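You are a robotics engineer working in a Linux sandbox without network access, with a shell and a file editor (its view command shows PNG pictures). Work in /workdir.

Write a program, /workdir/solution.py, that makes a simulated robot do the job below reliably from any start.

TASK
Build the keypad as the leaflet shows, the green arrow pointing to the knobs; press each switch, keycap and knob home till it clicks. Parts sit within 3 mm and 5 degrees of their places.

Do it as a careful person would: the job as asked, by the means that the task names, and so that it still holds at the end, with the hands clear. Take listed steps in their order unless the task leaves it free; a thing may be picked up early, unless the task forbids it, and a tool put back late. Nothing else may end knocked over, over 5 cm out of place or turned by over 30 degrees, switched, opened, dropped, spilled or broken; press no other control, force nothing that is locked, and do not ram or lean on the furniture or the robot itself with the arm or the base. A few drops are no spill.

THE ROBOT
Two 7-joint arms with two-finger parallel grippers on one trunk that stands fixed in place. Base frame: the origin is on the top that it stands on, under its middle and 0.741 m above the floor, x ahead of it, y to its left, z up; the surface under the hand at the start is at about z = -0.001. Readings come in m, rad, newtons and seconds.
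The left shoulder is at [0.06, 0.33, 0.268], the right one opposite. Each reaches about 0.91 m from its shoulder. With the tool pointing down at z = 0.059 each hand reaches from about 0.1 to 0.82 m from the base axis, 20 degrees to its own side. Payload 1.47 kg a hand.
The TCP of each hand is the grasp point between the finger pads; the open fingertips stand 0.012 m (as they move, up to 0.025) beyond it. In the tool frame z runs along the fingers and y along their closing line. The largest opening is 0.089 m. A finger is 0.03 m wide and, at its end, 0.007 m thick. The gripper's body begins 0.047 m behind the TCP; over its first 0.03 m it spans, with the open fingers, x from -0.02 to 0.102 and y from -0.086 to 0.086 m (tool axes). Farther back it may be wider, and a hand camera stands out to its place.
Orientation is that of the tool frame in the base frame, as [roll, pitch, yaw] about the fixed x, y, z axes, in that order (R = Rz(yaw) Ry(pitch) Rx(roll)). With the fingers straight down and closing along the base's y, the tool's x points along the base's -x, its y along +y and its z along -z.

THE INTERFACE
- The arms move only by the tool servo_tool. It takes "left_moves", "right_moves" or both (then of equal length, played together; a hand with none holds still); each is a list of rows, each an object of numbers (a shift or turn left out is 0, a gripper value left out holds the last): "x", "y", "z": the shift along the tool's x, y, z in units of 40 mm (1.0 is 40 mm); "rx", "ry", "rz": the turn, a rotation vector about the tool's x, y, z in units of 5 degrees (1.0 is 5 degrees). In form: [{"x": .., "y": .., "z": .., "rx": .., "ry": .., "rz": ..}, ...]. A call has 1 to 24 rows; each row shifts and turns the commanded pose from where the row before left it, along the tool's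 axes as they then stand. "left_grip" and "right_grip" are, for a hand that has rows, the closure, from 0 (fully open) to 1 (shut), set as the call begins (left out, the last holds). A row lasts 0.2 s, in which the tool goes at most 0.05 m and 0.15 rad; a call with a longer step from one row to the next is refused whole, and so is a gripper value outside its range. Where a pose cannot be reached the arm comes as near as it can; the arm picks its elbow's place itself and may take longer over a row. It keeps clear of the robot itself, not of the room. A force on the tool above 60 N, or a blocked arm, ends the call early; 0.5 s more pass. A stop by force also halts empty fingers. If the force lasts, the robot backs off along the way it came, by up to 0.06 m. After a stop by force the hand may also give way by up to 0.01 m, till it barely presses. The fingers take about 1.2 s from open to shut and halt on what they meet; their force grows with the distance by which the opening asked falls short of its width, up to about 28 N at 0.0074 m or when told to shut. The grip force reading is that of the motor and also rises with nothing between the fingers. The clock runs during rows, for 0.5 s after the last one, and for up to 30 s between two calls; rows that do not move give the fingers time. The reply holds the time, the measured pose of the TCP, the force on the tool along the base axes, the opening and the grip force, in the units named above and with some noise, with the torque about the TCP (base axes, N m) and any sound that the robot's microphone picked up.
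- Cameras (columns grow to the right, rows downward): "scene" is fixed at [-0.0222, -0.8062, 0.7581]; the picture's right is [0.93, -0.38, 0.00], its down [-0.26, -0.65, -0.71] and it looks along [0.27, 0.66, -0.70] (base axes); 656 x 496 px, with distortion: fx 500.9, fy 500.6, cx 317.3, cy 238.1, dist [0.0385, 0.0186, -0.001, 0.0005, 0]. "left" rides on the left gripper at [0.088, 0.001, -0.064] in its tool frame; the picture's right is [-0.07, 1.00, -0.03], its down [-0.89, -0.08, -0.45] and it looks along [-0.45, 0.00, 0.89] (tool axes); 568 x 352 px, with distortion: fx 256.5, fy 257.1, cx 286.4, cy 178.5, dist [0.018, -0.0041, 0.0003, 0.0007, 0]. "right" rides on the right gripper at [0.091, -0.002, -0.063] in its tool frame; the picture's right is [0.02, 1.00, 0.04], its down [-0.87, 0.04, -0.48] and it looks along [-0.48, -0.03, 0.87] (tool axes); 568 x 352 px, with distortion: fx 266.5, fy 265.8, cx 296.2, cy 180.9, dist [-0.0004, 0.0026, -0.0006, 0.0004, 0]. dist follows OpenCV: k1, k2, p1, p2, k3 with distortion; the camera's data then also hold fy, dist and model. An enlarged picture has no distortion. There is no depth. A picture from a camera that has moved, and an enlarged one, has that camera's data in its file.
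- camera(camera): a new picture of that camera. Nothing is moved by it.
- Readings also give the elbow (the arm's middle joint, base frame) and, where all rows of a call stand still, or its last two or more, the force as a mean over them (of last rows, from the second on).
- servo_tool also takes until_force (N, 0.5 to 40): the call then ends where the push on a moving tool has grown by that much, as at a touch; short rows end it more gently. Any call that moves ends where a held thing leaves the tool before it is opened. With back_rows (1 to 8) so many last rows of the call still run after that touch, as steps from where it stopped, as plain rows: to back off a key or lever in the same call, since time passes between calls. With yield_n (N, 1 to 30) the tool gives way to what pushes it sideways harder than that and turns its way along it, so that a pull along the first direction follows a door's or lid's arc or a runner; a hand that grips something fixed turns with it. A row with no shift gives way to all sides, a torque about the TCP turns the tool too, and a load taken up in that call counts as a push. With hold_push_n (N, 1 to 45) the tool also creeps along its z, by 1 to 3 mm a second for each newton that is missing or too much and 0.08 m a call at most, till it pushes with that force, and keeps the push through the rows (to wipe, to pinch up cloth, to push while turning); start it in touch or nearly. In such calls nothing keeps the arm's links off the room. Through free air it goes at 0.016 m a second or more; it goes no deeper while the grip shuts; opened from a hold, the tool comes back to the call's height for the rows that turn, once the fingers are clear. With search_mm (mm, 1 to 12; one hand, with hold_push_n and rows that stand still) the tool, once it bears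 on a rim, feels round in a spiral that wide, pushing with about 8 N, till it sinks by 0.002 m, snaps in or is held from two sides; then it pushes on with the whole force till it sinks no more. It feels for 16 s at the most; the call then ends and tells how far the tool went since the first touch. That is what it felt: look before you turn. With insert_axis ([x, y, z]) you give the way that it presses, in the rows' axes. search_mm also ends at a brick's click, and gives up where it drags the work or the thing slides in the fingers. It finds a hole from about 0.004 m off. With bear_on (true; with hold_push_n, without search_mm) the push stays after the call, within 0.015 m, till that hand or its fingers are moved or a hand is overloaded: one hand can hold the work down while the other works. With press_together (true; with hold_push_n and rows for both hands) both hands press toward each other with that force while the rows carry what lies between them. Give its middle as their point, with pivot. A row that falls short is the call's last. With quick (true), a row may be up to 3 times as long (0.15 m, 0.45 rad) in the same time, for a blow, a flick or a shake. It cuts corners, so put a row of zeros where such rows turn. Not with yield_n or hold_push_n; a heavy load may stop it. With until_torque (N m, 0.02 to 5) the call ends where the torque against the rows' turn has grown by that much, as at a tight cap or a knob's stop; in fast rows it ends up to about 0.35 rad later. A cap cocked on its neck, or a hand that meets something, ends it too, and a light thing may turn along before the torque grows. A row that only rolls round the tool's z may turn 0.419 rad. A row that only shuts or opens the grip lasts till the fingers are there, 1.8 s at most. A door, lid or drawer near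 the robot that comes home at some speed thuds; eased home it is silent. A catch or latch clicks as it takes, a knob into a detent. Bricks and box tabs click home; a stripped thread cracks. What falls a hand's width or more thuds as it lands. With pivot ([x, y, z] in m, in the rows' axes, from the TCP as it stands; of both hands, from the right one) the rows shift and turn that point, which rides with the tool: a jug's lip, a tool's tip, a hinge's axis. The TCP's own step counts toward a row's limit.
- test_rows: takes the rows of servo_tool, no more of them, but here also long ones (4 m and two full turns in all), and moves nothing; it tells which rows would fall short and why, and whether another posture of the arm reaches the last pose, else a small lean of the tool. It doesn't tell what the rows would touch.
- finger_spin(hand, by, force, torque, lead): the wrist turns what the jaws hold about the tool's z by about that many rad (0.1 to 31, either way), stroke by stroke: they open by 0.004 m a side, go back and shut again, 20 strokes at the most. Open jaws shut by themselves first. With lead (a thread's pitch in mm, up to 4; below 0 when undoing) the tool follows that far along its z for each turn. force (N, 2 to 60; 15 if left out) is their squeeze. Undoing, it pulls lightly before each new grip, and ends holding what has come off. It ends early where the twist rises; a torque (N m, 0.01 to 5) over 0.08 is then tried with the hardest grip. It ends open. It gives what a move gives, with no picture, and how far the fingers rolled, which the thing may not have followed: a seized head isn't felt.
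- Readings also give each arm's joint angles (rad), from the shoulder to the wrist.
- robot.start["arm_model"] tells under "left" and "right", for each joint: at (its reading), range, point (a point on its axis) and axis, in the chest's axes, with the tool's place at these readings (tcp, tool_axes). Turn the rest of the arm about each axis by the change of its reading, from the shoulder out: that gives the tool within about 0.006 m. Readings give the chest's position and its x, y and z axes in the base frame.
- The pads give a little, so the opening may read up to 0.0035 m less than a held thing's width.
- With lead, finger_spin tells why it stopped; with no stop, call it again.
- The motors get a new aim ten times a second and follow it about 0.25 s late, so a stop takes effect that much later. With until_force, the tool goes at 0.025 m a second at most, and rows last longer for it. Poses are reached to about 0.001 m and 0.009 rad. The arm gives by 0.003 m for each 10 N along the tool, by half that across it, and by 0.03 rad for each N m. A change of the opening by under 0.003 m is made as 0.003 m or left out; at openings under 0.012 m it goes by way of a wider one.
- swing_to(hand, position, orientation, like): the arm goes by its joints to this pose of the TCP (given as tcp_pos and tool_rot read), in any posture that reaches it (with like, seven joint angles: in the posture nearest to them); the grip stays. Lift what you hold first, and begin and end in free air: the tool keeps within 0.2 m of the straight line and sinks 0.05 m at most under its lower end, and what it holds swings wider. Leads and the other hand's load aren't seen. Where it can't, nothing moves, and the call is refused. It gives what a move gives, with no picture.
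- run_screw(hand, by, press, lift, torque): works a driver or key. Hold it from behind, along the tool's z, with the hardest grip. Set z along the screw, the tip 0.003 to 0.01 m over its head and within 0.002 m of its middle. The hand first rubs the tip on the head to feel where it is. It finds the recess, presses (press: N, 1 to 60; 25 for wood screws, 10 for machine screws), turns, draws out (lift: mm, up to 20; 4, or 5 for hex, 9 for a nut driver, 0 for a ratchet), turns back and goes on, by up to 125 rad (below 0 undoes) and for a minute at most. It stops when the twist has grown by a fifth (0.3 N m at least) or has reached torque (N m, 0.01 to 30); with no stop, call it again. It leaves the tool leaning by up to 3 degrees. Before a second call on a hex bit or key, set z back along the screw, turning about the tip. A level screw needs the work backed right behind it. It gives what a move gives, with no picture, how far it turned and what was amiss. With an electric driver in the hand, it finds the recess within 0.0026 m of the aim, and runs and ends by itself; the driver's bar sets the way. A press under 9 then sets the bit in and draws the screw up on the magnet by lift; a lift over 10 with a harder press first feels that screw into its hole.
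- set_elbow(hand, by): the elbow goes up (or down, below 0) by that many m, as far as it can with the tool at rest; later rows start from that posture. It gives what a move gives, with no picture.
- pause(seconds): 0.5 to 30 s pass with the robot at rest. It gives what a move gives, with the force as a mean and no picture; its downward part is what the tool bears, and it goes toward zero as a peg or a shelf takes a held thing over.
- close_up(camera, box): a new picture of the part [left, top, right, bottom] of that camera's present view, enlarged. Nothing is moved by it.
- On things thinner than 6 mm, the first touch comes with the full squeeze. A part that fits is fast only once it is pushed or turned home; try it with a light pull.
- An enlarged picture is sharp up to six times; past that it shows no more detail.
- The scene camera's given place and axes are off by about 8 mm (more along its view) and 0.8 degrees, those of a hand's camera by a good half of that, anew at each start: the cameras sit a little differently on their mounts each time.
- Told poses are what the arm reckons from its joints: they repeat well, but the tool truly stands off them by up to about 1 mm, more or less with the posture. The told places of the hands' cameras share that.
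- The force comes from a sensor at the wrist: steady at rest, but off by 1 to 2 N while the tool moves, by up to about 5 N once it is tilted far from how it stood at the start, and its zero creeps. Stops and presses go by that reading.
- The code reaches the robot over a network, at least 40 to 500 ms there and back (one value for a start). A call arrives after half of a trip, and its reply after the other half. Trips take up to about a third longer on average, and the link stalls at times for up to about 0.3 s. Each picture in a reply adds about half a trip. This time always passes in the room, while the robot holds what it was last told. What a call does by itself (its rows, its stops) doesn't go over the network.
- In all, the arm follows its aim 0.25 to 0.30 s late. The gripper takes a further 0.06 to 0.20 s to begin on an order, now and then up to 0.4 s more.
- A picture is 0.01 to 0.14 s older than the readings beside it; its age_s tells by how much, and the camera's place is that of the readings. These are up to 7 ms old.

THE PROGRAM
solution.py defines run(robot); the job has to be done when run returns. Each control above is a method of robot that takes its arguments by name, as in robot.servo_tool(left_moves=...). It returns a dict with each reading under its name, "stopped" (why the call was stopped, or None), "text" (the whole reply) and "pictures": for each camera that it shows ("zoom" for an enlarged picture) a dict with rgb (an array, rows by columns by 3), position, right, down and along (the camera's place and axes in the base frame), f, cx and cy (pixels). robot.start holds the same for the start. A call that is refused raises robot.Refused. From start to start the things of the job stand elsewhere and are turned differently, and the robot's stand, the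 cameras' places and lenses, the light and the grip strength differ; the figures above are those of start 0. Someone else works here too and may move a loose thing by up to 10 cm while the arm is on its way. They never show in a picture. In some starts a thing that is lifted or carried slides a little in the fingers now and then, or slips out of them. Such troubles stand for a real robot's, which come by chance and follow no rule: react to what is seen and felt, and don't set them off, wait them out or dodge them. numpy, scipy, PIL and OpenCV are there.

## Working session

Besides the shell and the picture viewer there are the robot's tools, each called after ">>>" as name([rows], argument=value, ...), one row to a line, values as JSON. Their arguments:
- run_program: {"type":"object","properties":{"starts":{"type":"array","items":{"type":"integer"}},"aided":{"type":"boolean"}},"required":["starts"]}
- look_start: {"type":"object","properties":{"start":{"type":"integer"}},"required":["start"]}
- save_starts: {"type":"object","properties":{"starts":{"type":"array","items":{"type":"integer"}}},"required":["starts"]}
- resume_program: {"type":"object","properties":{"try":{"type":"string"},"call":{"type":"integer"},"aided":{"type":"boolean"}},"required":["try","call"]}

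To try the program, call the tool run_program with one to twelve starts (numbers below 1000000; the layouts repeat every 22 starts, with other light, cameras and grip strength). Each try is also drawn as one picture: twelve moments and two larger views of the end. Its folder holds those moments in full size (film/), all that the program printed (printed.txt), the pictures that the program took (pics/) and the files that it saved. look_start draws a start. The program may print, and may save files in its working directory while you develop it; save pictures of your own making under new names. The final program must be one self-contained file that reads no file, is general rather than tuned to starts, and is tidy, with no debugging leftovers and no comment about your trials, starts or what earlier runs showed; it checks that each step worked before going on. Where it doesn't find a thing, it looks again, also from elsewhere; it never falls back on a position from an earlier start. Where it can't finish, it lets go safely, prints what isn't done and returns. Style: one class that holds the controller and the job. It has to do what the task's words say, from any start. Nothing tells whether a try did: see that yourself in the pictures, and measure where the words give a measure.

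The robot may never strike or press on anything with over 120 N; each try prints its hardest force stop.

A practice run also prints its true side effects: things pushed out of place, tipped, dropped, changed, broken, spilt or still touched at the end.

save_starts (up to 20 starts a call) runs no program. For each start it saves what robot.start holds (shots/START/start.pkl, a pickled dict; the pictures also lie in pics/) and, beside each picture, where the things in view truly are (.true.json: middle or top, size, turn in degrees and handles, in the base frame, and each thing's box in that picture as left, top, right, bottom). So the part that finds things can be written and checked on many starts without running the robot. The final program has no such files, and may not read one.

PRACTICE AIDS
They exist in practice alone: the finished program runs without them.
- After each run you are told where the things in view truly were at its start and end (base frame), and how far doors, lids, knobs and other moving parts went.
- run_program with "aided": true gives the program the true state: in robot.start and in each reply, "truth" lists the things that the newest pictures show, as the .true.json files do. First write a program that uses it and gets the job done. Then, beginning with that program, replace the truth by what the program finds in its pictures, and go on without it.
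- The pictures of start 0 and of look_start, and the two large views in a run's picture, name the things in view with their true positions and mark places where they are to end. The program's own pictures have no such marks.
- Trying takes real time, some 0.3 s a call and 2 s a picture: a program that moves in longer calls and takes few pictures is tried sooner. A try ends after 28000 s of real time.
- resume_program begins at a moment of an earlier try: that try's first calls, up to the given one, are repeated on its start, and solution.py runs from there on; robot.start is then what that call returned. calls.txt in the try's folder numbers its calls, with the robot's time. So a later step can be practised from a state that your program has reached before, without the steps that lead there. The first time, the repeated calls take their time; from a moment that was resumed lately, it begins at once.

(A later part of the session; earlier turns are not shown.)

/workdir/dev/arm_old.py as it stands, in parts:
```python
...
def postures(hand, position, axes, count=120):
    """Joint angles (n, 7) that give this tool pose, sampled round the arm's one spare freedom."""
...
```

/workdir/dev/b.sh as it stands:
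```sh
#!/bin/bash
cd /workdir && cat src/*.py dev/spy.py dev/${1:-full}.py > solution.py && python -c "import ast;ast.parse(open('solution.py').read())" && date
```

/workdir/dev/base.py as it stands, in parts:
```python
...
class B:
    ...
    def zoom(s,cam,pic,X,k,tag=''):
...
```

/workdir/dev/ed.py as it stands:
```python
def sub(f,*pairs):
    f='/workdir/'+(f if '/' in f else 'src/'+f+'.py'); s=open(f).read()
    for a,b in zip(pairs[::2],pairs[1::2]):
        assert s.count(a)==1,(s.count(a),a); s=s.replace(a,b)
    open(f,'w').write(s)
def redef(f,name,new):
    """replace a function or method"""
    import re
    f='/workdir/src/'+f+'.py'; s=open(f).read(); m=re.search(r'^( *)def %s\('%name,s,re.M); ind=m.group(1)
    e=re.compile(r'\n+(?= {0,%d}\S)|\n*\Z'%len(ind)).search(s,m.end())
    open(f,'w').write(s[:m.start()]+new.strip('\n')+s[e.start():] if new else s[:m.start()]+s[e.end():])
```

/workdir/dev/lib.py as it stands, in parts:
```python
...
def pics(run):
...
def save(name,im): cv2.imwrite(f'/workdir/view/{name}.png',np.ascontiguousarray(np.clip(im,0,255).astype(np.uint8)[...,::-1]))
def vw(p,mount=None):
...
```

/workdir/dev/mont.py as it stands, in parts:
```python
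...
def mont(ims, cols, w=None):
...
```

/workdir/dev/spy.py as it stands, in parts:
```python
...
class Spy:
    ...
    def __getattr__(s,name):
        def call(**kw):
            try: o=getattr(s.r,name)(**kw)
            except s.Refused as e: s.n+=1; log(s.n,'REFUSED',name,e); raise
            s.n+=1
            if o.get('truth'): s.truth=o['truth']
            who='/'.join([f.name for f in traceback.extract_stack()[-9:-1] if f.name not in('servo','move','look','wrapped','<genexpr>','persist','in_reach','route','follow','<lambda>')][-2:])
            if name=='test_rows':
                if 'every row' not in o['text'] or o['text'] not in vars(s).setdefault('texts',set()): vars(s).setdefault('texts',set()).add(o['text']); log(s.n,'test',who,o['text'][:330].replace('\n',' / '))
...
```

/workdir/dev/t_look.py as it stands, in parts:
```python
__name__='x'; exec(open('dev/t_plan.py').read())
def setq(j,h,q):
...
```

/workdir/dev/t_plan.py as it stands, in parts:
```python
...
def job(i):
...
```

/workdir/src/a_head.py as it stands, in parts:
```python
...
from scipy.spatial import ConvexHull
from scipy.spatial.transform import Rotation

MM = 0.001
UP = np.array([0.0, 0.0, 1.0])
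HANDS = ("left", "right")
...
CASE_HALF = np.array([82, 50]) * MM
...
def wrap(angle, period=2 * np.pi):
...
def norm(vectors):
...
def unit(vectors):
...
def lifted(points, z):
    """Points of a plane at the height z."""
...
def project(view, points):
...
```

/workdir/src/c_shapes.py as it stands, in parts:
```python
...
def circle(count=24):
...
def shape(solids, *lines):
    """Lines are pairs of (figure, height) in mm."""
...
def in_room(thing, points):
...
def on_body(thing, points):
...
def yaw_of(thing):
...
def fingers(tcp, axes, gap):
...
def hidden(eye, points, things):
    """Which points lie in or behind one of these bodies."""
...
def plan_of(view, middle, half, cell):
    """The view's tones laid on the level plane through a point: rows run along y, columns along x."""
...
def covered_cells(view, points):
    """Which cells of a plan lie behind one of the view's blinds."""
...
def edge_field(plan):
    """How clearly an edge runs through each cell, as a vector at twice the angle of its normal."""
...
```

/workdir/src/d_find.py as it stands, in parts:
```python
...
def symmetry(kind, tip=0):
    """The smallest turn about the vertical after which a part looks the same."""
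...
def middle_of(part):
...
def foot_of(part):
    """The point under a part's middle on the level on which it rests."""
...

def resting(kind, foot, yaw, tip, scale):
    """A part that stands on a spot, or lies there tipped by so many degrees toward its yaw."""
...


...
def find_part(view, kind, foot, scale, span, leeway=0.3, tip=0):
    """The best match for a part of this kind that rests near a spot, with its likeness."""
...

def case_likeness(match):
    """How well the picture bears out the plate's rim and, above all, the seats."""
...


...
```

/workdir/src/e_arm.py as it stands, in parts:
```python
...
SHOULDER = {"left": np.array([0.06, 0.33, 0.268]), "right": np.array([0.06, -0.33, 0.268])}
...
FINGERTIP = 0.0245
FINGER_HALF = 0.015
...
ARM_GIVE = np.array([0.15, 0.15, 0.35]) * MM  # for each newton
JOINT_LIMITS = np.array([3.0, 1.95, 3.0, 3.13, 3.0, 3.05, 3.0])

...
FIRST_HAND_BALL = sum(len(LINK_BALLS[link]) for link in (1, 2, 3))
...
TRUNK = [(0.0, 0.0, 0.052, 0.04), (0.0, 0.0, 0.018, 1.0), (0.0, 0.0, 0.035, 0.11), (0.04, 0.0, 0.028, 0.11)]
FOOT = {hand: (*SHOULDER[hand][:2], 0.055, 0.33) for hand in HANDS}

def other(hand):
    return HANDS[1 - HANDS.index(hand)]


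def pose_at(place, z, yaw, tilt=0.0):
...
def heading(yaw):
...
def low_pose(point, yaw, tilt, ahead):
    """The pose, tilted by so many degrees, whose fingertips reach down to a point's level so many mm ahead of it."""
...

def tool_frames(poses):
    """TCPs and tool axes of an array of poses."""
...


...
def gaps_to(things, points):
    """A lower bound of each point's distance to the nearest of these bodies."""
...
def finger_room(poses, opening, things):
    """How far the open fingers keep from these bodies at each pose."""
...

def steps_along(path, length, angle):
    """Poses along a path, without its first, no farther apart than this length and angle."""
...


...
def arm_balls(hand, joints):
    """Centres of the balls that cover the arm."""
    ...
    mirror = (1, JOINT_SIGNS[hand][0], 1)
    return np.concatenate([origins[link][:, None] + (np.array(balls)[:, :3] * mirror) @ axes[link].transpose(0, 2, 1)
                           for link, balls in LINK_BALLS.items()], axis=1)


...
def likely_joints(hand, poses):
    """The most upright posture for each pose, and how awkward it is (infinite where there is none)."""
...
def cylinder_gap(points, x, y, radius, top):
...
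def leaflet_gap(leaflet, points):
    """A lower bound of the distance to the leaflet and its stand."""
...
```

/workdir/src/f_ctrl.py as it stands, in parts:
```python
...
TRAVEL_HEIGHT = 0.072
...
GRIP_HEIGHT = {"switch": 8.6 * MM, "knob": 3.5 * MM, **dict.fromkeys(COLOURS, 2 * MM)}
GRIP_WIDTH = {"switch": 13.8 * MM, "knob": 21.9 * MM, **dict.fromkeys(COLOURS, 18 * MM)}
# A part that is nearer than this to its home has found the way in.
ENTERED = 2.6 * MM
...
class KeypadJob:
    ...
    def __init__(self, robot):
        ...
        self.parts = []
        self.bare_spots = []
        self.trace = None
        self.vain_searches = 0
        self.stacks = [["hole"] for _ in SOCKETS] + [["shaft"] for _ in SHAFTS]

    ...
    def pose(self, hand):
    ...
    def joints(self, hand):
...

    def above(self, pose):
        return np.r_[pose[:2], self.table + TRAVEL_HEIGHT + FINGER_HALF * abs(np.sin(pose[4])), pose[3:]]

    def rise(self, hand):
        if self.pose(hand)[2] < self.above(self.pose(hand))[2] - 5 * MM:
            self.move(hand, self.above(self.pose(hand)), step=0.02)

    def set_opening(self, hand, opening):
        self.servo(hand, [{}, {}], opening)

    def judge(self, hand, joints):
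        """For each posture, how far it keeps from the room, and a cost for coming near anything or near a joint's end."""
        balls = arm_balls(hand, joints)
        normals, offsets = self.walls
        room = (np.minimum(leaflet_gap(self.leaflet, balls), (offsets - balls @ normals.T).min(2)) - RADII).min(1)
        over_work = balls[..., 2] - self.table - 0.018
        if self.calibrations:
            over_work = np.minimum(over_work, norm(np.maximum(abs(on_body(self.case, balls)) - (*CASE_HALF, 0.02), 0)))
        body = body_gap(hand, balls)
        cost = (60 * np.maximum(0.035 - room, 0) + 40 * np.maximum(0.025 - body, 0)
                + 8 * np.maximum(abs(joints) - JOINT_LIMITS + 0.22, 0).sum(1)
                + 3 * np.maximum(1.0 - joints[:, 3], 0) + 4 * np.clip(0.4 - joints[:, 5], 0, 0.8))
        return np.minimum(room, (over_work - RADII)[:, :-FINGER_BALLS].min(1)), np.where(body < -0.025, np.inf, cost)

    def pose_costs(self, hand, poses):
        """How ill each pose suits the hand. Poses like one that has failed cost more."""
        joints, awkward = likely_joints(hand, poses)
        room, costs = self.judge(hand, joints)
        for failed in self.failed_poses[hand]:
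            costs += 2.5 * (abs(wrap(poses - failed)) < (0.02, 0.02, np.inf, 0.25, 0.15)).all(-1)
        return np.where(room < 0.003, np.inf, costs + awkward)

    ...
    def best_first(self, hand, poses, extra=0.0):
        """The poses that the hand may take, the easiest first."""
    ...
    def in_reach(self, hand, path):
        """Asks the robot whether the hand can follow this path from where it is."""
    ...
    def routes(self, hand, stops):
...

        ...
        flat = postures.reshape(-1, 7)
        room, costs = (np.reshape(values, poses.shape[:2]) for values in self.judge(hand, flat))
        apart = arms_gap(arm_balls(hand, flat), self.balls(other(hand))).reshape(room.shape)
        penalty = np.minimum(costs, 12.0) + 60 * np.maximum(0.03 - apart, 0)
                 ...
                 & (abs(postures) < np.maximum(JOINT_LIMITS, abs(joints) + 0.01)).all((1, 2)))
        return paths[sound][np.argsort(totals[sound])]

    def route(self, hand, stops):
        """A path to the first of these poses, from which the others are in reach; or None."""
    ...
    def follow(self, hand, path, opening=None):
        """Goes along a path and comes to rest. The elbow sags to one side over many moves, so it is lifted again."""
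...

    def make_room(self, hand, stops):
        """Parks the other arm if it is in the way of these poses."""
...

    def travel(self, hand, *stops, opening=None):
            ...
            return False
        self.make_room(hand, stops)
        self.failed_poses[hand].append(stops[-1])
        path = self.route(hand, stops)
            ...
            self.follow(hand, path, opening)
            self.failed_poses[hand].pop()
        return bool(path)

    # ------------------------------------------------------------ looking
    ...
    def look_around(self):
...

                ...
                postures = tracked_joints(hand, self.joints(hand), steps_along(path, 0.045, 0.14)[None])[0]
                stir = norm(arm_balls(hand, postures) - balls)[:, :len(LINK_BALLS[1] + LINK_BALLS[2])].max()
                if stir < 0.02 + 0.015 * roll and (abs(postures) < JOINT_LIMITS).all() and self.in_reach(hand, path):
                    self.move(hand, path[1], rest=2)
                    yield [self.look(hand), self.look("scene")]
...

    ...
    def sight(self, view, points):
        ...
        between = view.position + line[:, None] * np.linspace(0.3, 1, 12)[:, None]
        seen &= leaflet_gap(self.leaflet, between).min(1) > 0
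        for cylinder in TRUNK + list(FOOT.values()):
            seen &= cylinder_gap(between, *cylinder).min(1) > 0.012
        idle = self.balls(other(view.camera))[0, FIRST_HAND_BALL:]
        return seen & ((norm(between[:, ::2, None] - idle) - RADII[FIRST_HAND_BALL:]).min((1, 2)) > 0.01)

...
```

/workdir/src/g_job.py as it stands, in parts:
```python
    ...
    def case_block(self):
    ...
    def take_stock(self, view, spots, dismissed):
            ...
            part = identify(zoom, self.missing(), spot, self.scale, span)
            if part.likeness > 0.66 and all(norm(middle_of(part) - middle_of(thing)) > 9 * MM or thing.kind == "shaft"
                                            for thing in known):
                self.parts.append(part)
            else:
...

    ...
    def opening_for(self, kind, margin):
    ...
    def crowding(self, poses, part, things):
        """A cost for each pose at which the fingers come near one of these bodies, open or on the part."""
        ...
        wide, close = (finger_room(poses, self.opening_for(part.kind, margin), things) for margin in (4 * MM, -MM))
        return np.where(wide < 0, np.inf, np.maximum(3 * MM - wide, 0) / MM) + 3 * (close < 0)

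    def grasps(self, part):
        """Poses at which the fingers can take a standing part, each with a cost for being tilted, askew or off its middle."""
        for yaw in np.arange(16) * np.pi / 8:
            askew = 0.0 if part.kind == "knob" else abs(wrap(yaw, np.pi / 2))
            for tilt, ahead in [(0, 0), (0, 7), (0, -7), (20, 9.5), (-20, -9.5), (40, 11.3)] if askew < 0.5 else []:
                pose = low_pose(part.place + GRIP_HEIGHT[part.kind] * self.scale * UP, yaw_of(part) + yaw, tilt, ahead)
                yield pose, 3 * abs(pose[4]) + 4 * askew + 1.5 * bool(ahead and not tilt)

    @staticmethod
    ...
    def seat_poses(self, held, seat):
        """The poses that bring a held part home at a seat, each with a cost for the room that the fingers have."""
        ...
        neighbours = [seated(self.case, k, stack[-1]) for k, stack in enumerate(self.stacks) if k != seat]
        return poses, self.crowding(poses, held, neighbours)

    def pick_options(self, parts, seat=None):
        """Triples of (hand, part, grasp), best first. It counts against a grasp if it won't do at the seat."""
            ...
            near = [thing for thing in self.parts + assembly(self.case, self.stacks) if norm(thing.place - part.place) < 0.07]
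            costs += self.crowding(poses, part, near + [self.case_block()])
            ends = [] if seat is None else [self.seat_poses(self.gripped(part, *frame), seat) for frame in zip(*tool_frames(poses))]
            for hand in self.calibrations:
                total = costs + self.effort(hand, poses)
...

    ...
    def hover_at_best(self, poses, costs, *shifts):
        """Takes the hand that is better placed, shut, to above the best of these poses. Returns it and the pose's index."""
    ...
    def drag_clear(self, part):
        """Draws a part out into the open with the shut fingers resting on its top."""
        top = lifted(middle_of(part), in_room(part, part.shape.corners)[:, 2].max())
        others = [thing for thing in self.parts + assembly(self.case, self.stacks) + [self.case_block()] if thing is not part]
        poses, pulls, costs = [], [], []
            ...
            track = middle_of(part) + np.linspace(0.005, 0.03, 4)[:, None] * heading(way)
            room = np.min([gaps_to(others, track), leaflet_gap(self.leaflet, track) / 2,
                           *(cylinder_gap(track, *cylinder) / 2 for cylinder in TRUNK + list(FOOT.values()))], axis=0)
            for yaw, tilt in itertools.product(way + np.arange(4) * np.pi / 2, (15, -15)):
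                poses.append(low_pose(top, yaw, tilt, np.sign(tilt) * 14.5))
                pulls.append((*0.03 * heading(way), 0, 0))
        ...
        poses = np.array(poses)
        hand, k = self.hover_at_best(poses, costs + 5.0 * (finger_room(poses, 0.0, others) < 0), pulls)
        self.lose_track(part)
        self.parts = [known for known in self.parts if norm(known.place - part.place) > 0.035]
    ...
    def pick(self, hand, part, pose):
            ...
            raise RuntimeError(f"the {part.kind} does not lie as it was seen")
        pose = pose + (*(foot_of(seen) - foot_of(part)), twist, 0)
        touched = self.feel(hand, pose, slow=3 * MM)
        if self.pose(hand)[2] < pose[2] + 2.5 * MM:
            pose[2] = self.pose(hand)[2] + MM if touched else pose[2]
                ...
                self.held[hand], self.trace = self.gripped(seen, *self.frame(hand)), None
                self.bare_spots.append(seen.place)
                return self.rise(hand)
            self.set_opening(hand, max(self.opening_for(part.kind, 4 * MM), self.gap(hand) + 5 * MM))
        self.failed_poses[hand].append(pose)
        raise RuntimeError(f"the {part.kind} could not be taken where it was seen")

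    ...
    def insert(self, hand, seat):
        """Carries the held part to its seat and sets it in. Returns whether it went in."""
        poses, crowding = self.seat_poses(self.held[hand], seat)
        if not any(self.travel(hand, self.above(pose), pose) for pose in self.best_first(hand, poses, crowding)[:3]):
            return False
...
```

```bash
cd /workdir && cp -r src old/src3 && python - <<'E'
exec(open('/workdir/dev/ed.py').read())
s=open('src/e_arm.py').read()
a=s.index('JOINT_LIMITS = '); b=s.index('\n\ndef other(')
s=s[:a]+'''JOINT_LIMITS = np.array([2.95, 1.9, 2.95, 3.13, 2.95, 3.0, 2.92])

# Balls that cover the right shoulder, upper arm, forearm, wrist and tool: x, y, z in the link's frame, and the radius.
# The left arm is the mirror image of the right.
LINK_BALLS = {link: np.array(balls) * MM for link, balls in {
    1: [(0, 74, 0, 57), (0, 60, 80, 60)],
    2: [(0, 0, 125, 65), (10, 0, 210, 56), (53, 0, 293, 60), (52, -65, 293, 55)],
    3: [(-60, -56, 60, 55), (-77, 0, 110, 54), (-74, 0, 180, 48), (-74, -4, 245, 50)],
    5: [(0, 20, 0, 45), (-8, -35, 0, 50), (-75, 0, 0, 47), (-72, 0, 60, 47)],
    6: [(-3, 0, -128, 47), (0, 12, -85, 40), (0, -12, -85, 40), (0, 40, -55, 23), (0, -40, -55, 23),
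        (60, 0, -90, 17), (92, 0, -79, 19),
        (0, 22, -26, 21), (0, -22, -26, 21), (0, 11, 14, 19), (0, -11, 14, 19)]}.items()}
RADII = np.vstack(list(LINK_BALLS.values()))[:, 3]
# The index of the first ball of the elbow, the forearm, the wrist and the fingers.
ELBOW_BALL, FOREARM_BALL, WRIST_BALL, FINGER_BALL = 4, 6, 10, 21
# Rods that cover the trunk and the arms' pedestals: both ends and the radius.
RODS = np.array([(32, 0, 28, -59, 0, 274, 20), (-21, 0, 0, 0, 0, 35, 50), (40, 0, 90, -300, 0, 700, 15),
                 *(rod for y in (330, -330) for rod in [(78, y, 60, 55, y, 178, 67), (60, y, 178, 60, y, 266, 67)])]) * MM
'''+s[b:]
open('src/e_arm.py','w').write(s)
sub('e_arm','(np.array(balls)[:, :3] * mirror)','(balls[:, :3] * mirror)')
redef('e_arm','cylinder_gap','''
def rods_gap(points):
    """Each point's distance to the fixed parts of the robot."""
    offsets, runs = points[..., None, :] - RODS[:, :3], RODS[:, 3:6] - RODS[:, :3]
    shares = np.clip((offsets * runs).sum(-1) / norm(runs) ** 2, 0, 1)
    return (norm(offsets - shares[..., None] * runs) - RODS[:, 6]).min(-1)
''')
redef('e_arm','body_gap','''
def body_gap(balls):
    """How far each posture keeps from the fixed parts of the robot, and its hand from its own shoulder."""
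    own = norm(balls[:, WRIST_BALL:, None] - balls[:, None, :2]) - RADII[WRIST_BALL:, None] - RADII[:2]
    return np.minimum(own.min((1, 2)), (rods_gap(balls[:, ELBOW_BALL:]) - RADII[ELBOW_BALL:]).min(1))
''')
redef('e_arm','arms_gap','''
def arms_gaps(balls, other_balls):
    """How far each ball of one arm's postures keeps from all the given postures of the other.

    The robot doesn't keep its hands from each other by itself, so they count as nearer than they are.
    """
    reaches = RADII + RADII[:, None]
    reaches[WRIST_BALL:, WRIST_BALL:] += 0.03
    flat = balls.reshape(-1, 3)
    return np.min([(cdist(flat, one).reshape(-1, *reaches.shape) - reaches).min(2) for one in other_balls], axis=0)
''')
sub('a_head','from scipy.spatial.transform','from scipy.spatial.distance import cdist\nfrom scipy.spatial.transform')
sub('e_arm','def steps_along(','''def snagged(poses, opening, points):
    """How many of these points the open fingers would come down on at each pose."""
    tcps, axes = tool_frames(poses)
    x, y, z = np.moveaxis((points - tcps[:, None]) @ axes, -1, 0)
    return ((abs(x) < FINGER_HALF + MM) & (abs(abs(y) - opening / 2 - 5 * MM) < 9 * MM) & (z < FINGERTIP + MM)).sum(1)


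def steps_along(''')

redef('f_ctrl','above','''
    def above(self, pose):
        """Where the hand hovers over a low pose. Beside a pedestal, which bulges out above, that is farther out."""
        height = self.table + TRAVEL_HEIGHT + FINGER_HALF * abs(np.sin(pose[4]))
        outward = min((lifted(pose[:3] - shoulder, 0) for shoulder in SHOULDER.values()), key=norm)
        slant = np.clip((0.15 - norm(outward)) / 0.04, 0, 1) * np.clip(1.5 * unit(outward) @ heading(pose[3]), -1, 1)
        return pose_at(pose[:3] + slant * max(height - pose[2], 0) * heading(pose[3]), height, *pose[3:])
''')
redef('f_ctrl','judge','''
    def judge(self, hand, joints):
        """For each posture, the room that it has to spare, and a cost for coming near anything or near a joint's end."""
        balls = arm_balls(hand, joints)
        normals, offsets = self.walls
        room = (np.minimum(leaflet_gap(self.leaflet, balls), (offsets - balls @ normals.T).min(2)) - RADII).min(1)
        over_work = balls[..., 2] - self.table - 0.018
        if self.calibrations:
            over_work = np.minimum(over_work, norm(np.maximum(abs(on_body(self.case, balls)) - (*CASE_HALF, 0.02), 0)))
        own = body_gap(balls)
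        cost = (60 * np.maximum(0.035 - room, 0) + 30 * np.maximum(0.025 - own, 0) + 250 * np.maximum(0.006 - own, 0)
                + 8 * np.maximum(abs(joints) - JOINT_LIMITS + 0.2, 0).sum(1)
                + 3 * np.maximum(1.0 - joints[:, 3], 0) + 4 * np.clip(0.4 - joints[:, 5], 0, 0.8))
        return np.min([room - 3 * MM, (over_work - RADII)[:, :FINGER_BALL].min(1) - 3 * MM, own + 6 * MM], axis=0), cost
''')
sub('f_ctrl','''        room, costs = self.judge(hand, joints)
        for failed''','''        spare, costs = self.judge(hand, joints)
        for failed''','np.where(room < 0.003, np.inf, costs + awkward)','np.where(spare < 0, np.inf, costs + awkward)')
s=open('src/f_ctrl.py').read(); a=s.index('        room, costs = (np.reshape'); b=s.index('        return paths[sound]')
s=s[:a]+'''        spare, costs = (np.reshape(values, poses.shape[:2]) for values in self.judge(hand, flat))
        apart = arms_gaps(arm_balls(hand, flat), self.balls(other(hand))).min(1).reshape(spare.shape)
        spare, costs = np.minimum(spare, apart), costs + 60 * np.maximum(0.03 - apart, 0)
        rows = np.maximum(norm(np.diff(paths[..., :3], axis=1)) / 0.045, norm(np.diff(paths[..., 3:], axis=1)) / 0.14)
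        drift = postures[:, -1] - likely_joints(hand, stops[-1])[0]
        totals = 0.05 * rows.sum(1) + costs.max(1) + 3 * costs.mean(1) + 0.5 * norm(drift)
        # An arm that begins too near something may stay so only while it sets out.
        least = min(spare[0, 0] - 2 * MM, 0) * (np.arange(poses.shape[1]) < 8)
        sound = ((spare >= least).all(1) & (abs(drift[:, 6]) < 2.0) & (abs(np.diff(postures, axis=1)) < 0.9).all((1, 2))
                 & (abs(postures) < np.maximum(JOINT_LIMITS, abs(joints) + 0.005)).all((1, 2)))
'''+s[b:]
open('src/f_ctrl.py','w').write(s)
redef('f_ctrl','make_room','''
    def park(self, hand, needed):
        """Takes an arm farther from the postures that the other one needs, if it is in their way."""
        def hindrance(joints):
            gaps = arms_gaps(arm_balls(hand, joints), needed)
            return 20 * np.maximum(0.2 - gaps[:, ELBOW_BALL:].min(1), 0) + 80 * np.maximum(0.04 - gaps.min(1), 0)

        if arms_gaps(self.balls(hand), needed).min() > 0.04:
            return
        spots = np.array([pose_at(SHOULDER[hand] + reach * heading(bearing), self.table + height, bearing + roll)
                          for reach in (0.26, 0.33, 0.42, 0.52) for bearing in np.radians(np.arange(-90, 91, 15))
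                          for height in (0.1, 0.17, 0.33) for roll in np.radians([-120, -60, 0, 60, 120])])
        costs = hindrance(likely_joints(hand, spots)[0])
        for spot in self.best_first(hand, spots, np.where(costs < hindrance(self.joints(hand)) - 0.3, costs, np.inf))[:6]:
            path = self.route(hand, [spot])
            if path:
                return self.follow(hand, path)
''')
sub('f_ctrl','        self.make_room(hand, stops)\n','''        way = steps_along([self.pose(hand), *stops], 0.08, 10)
        self.park(other(hand), arm_balls(hand, likely_joints(hand, way)[0]))
''','''        for cylinder in TRUNK + list(FOOT.values()):
            seen &= cylinder_gap(between, *cylinder).min(1) > 0.012
''','','seen &= leaflet_gap(self.leaflet, between).min(1) > 0','seen &= np.minimum(leaflet_gap(self.leaflet, between), rods_gap(between)).min(1) > 0',
'[0, FIRST_HAND_BALL:]','[0, WRIST_BALL:]','RADII[FIRST_HAND_BALL:]','RADII[WRIST_BALL:]',
'''                stir = norm(arm_balls(hand, postures) - balls)[:, :len(LINK_BALLS[1] + LINK_BALLS[2])].max()
                if stir < 0.02 + 0.015 * roll and (abs(postures) < JOINT_LIMITS).all() and self.in_reach(hand, path):
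''','''                swept = arm_balls(hand, postures)
                if (norm(swept - balls)[:, :FOREARM_BALL].max() < 0.02 + 0.015 * roll
                        and (abs(postures[-1]) < JOINT_LIMITS).all()
                        and arms_gaps(swept, self.balls(other(hand))).min() > 0 and self.in_reach(hand, path)):
''','        self.bare_spots = []\n','        self.bare_spots = []\n        self.snags = np.zeros((0, 3))\n')

sub('g_job','''            if part.likeness > 0.66 and all(norm(middle_of(part) - middle_of(thing)) > 9 * MM or thing.kind == "shaft"
                                            for thing in known):
''','''            apart = all(norm(middle_of(part) - middle_of(thing)) > 9 * MM or thing.kind == "shaft" for thing in known)
            if part.likeness > 0.66 and apart and not hidden(zoom.position, crest_of(part)[None], zoom.blinds)[0]:
''',
'''        return np.where(wide < 0, np.inf, np.maximum(3 * MM - wide, 0) / MM) + 3 * (close < 0)''','''        return np.where(wide < 0, np.inf, np.maximum(3 * MM - wide, 0) / MM) + 3 * (close < 0)''',
'''            costs += self.crowding(poses, part, near + [self.case_block()])
''','''            costs += self.crowding(poses, part, near + [self.case_block()])
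            costs[snagged(poses, self.opening_for(part.kind, 4 * MM), self.snags) > 3] = np.inf
''',
'''        top = lifted(middle_of(part), in_room(part, part.shape.corners)[:, 2].max())
''','','low_pose(top, yaw, tilt, np.sign(tilt) * 14.5)','low_pose(crest_of(part), yaw, tilt, np.sign(tilt) * 15 * np.cos(np.radians(tilt)))',
'(15, -15)','(15, -15, -32, 50)',
'''            room = np.min([gaps_to(others, track), leaflet_gap(self.leaflet, track) / 2,
                           *(cylinder_gap(track, *cylinder) / 2 for cylinder in TRUNK + list(FOOT.values()))], axis=0)
''','''            room = np.min([gaps_to(others, track), cdist(track, self.snags).min(1, initial=1.0),
                           leaflet_gap(self.leaflet, track) / 2, rods_gap(track) / 3], axis=0)
''',
'''        hand, k = self.hover_at_best(poses, costs + 5.0 * (finger_room(poses, 0.0, others) < 0), pulls)
''','''        costs += 5.0 * (finger_room(poses, 0.0, others) < 0) + 2 * abs(poses[:, 4])
        hand, k = self.hover_at_best(poses, costs, pulls)
''',
'''        pose = pose + (*(foot_of(seen) - foot_of(part)), twist, 0)
        touched''','''        pose = pose + (*(foot_of(seen) - foot_of(part)), twist, 0)
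        self.failed_poses[hand].append(pose)
        touched''',
'''                self.bare_spots.append(seen.place)
''','''                self.failed_poses[hand].pop()
                self.bare_spots.append(seen.place)
''',
'''        self.failed_poses[hand].append(pose)
        raise RuntimeError(f"the {part.kind} could not''','''        else:
            view.blinds = view.blinds + [seen]
            self.snags = np.vstack([self.snags, edges_near(view, lifted(pose, lowest_of(self.pose(hand))))])
        raise RuntimeError(f"the {part.kind} could not''',
'''        poses, crowding = self.seat_poses(self.held[hand], seat)
''','''        poses, crowding = self.seat_poses(self.held[hand], seat)
''',
'''        return poses, self.crowding(poses, held, neighbours)''','''        return poses, np.where(abs(poses[:, 4]) < np.radians(27), self.crowding(poses, held, neighbours), np.inf)''')
redef('g_job','grasps','''
    def grasps(self, part):
        """Poses at which the fingers can take a standing part, each with a cost for being tilted or off its middle."""
        point = part.place + GRIP_HEIGHT[part.kind] * self.scale * UP
        for yaw in np.arange(0, 6.2, max(symmetry(part.kind, 180), np.pi / 8)):
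            for tilt, ahead, cost in GRASPS:
                yield low_pose(point, yaw_of(part) + yaw, tilt, ahead), cost
''')
sub('f_ctrl','# A part that is nearer','''# Ways to take a standing part: the hand's tilt in degrees, how many mm the fingertips are ahead of it, and a cost.
GRASPS = [(0, 0, 0.0), (0, 7, 1.5), (0, -7, 1.5), (0, 11, 2.5), (0, -11, 2.5), (20, 9.5, 1.0), (-20, -9.5, 1.0),
          (-30, -10.5, 1.6), (-30, -6, 2.6), (40, 11.3, 2.1), (52, 10, 2.7), (52, 6, 3.7)]
# A part that is nearer''')
sub('d_find','def resting(','''def crest_of(part):
    """The point over a part's middle on the level of its highest corner."""
    return lifted(middle_of(part), in_room(part, part.shape.corners)[:, 2].max())


def resting(''','def case_likeness(','''def edges_near(view, point):
    """Points on a point's level, and near it, where the view shows an edge that belongs to none of its blinds."""
    plan, points, shown = plan_of(view, point, 0.035, MM)
    covered = cv2.dilate(covered_cells(view, points) | ~shown, np.ones((7, 7)))
    return points[(norm(edge_field(plan)) > 0.8) & (covered == 0)]


def case_likeness(''')
sub('e_arm','def tool_frames(','''def lowest_of(pose):
    """The level to which the fingertips reach down."""
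    return pose[2] - FINGER_HALF * abs(np.sin(pose[4]))


def tool_frames(''')
sub('dev/spy.py',"'follow','<lambda>'","'follow','<lambda>'")
E
echo '{"things":[{"name":"brass knob","centre":[0.138,-0.379,0.003],"turn_deg":-123}]}' > shots/13/extra1.json
cat > /tmp/v.py <<'E'
__name__='x'; exec(open('dev/t_plan.py').read())
for i in (5,7,12,13,14,15,17,19):
    j=job(i)
    for p in j.parts:
        if min(norm((p.place-SHOULDER[h])[:2]) for h in HANDS)<.121 or norm(p.place[:2])<.1:
            o=j.pick_options([p],None)
            print(i,p.kind,p.place[:2],len(o),' '.join('%s y%d t%d g%.0f/%.0f;'%(h[0],np.degrees(wrap(q[3])),round(np.degrees(q[4])),*body_gap(arm_balls(h,likely_joints(h,np.array([q,(q+j.above(q))/2]))[0]))*1000) for h,_,q in o[:5]))
P={p['n']:p for p in pics('020_start108')}; ims=[]
for n in (396,403,411,418):
    v=vw(P[n]); s=find_part(v,'blue',np.array([.6445,.002,-.0074]),P[n]['scale'],.005); v.blinds=v.blinds+[s]; E=edges_near(v,np.array([.6445,.002,.0043]))
    im=v.rgb.copy()
    for u in project(v,E): cv2.circle(im,tuple(u.astype(int).tolist()),2,(255,0,0),-1)
    ims.append(im.clip(0,255).astype('u1')); j.scale=P[n]['scale']; G=np.array([g for g,c in j.grasps(s)]); print(snagged(G,j.opening_for('blue',.004),E).reshape(4,-1)[:,:7].tolist())
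save('a',mont(ims,4,340))
E
python /tmp/v.py
```

```text
5 switch [0.138 0.251] 25 r y-9 t-20 g5/28; r y170 t40 g12/29; r y-9 t-30 g11/29; l y-9 t-30 g11/29; l y170 t40 g12/29;
7 switch [0.138 0.369] 1 l y31 t-30 g-4/17;
12 knob [ 0.072 -0.22 ] 78 l y131 t-20 g17/39; l y40 t-20 g8/37; l y63 t-20 g21/46; l y108 t-20 g27/29; l y131 t-30 g24/5;
13 knob [ 0.138 -0.379] 17 r y-33 t-30 g3/25; r y-33 t-30 g-1/21; r y147 t52 g1/24; r y147 t52 g4/28; r y124 t52 g-1/22;
14 white [ 0.132 -0.249] 25 l y-180 t40 g9/21; l y90 t-20 g7/33; r y90 t-30 g12/33; l y-180 t52 g12/24; r y-89 t40 g10/34;
15 switch [0.07  0.233] 9 l y-89 t-30 g15/38; l y-89 t-30 g19/43; r y-89 t-20 g15/35; l y90 t52 g14/21; l y90 t52 g13/19;
15 switch [0.031 0.093] 57 r y85 t0 g7/18; r y85 t-20 g23/22; r y176 t0 g3/15; r y176 t20 g10/16; r y-3 t0 g3/15;
15 knob [ 0.066 -0.06 ] 148 l y-68 t0 g12/16; l y-45 t0 g9/20; l y-23 t0 g5/14; r y-45 t0 g9/20; r y-68 t0 g12/16;
17 black [ 0.158 -0.344] 13 l y9 t-30 g6/27; l y9 t-30 g2/22; l y9 t-20 g-3/22; r y9 t-30 g6/27; r y9 t-30 g2/22;
19 purple [ 0.094 -0.215] 26 l y-162 t20 g5/18; l y18 t-30 g13/31; l y18 t-20 g5/27; r y108 t-30 g32/24; l y108 t0 g3/26;
[[64, 81, 1, 84, 0, 84, 1], [176, 184, 139, 168, 106, 189, 143], [64, 1, 81, 0, 84, 1, 84], [176, 139, 184, 106, 168, 143, 189]]
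[[168, 176, 110, 162, 86, 185, 112], [157, 152, 105, 145, 82, 152, 109], [168, 110, 176, 86, 162, 112, 185], [157, 105, 152, 82, 145, 109, 152]]
[[166, 184, 124, 174, 91, 189, 126], [125, 70, 120, 33, 120, 71, 120], [166, 124, 184, 91, 174, 126, 189], [125, 120, 70, 120, 33, 120, 71]]
[[74, 93, 10, 99, 5, 99, 11], [161, 109, 176, 87, 165, 111, 180], [74, 10, 93, 5, 99, 11, 99], [161, 176, 109, 165, 87, 180, 111]]
```

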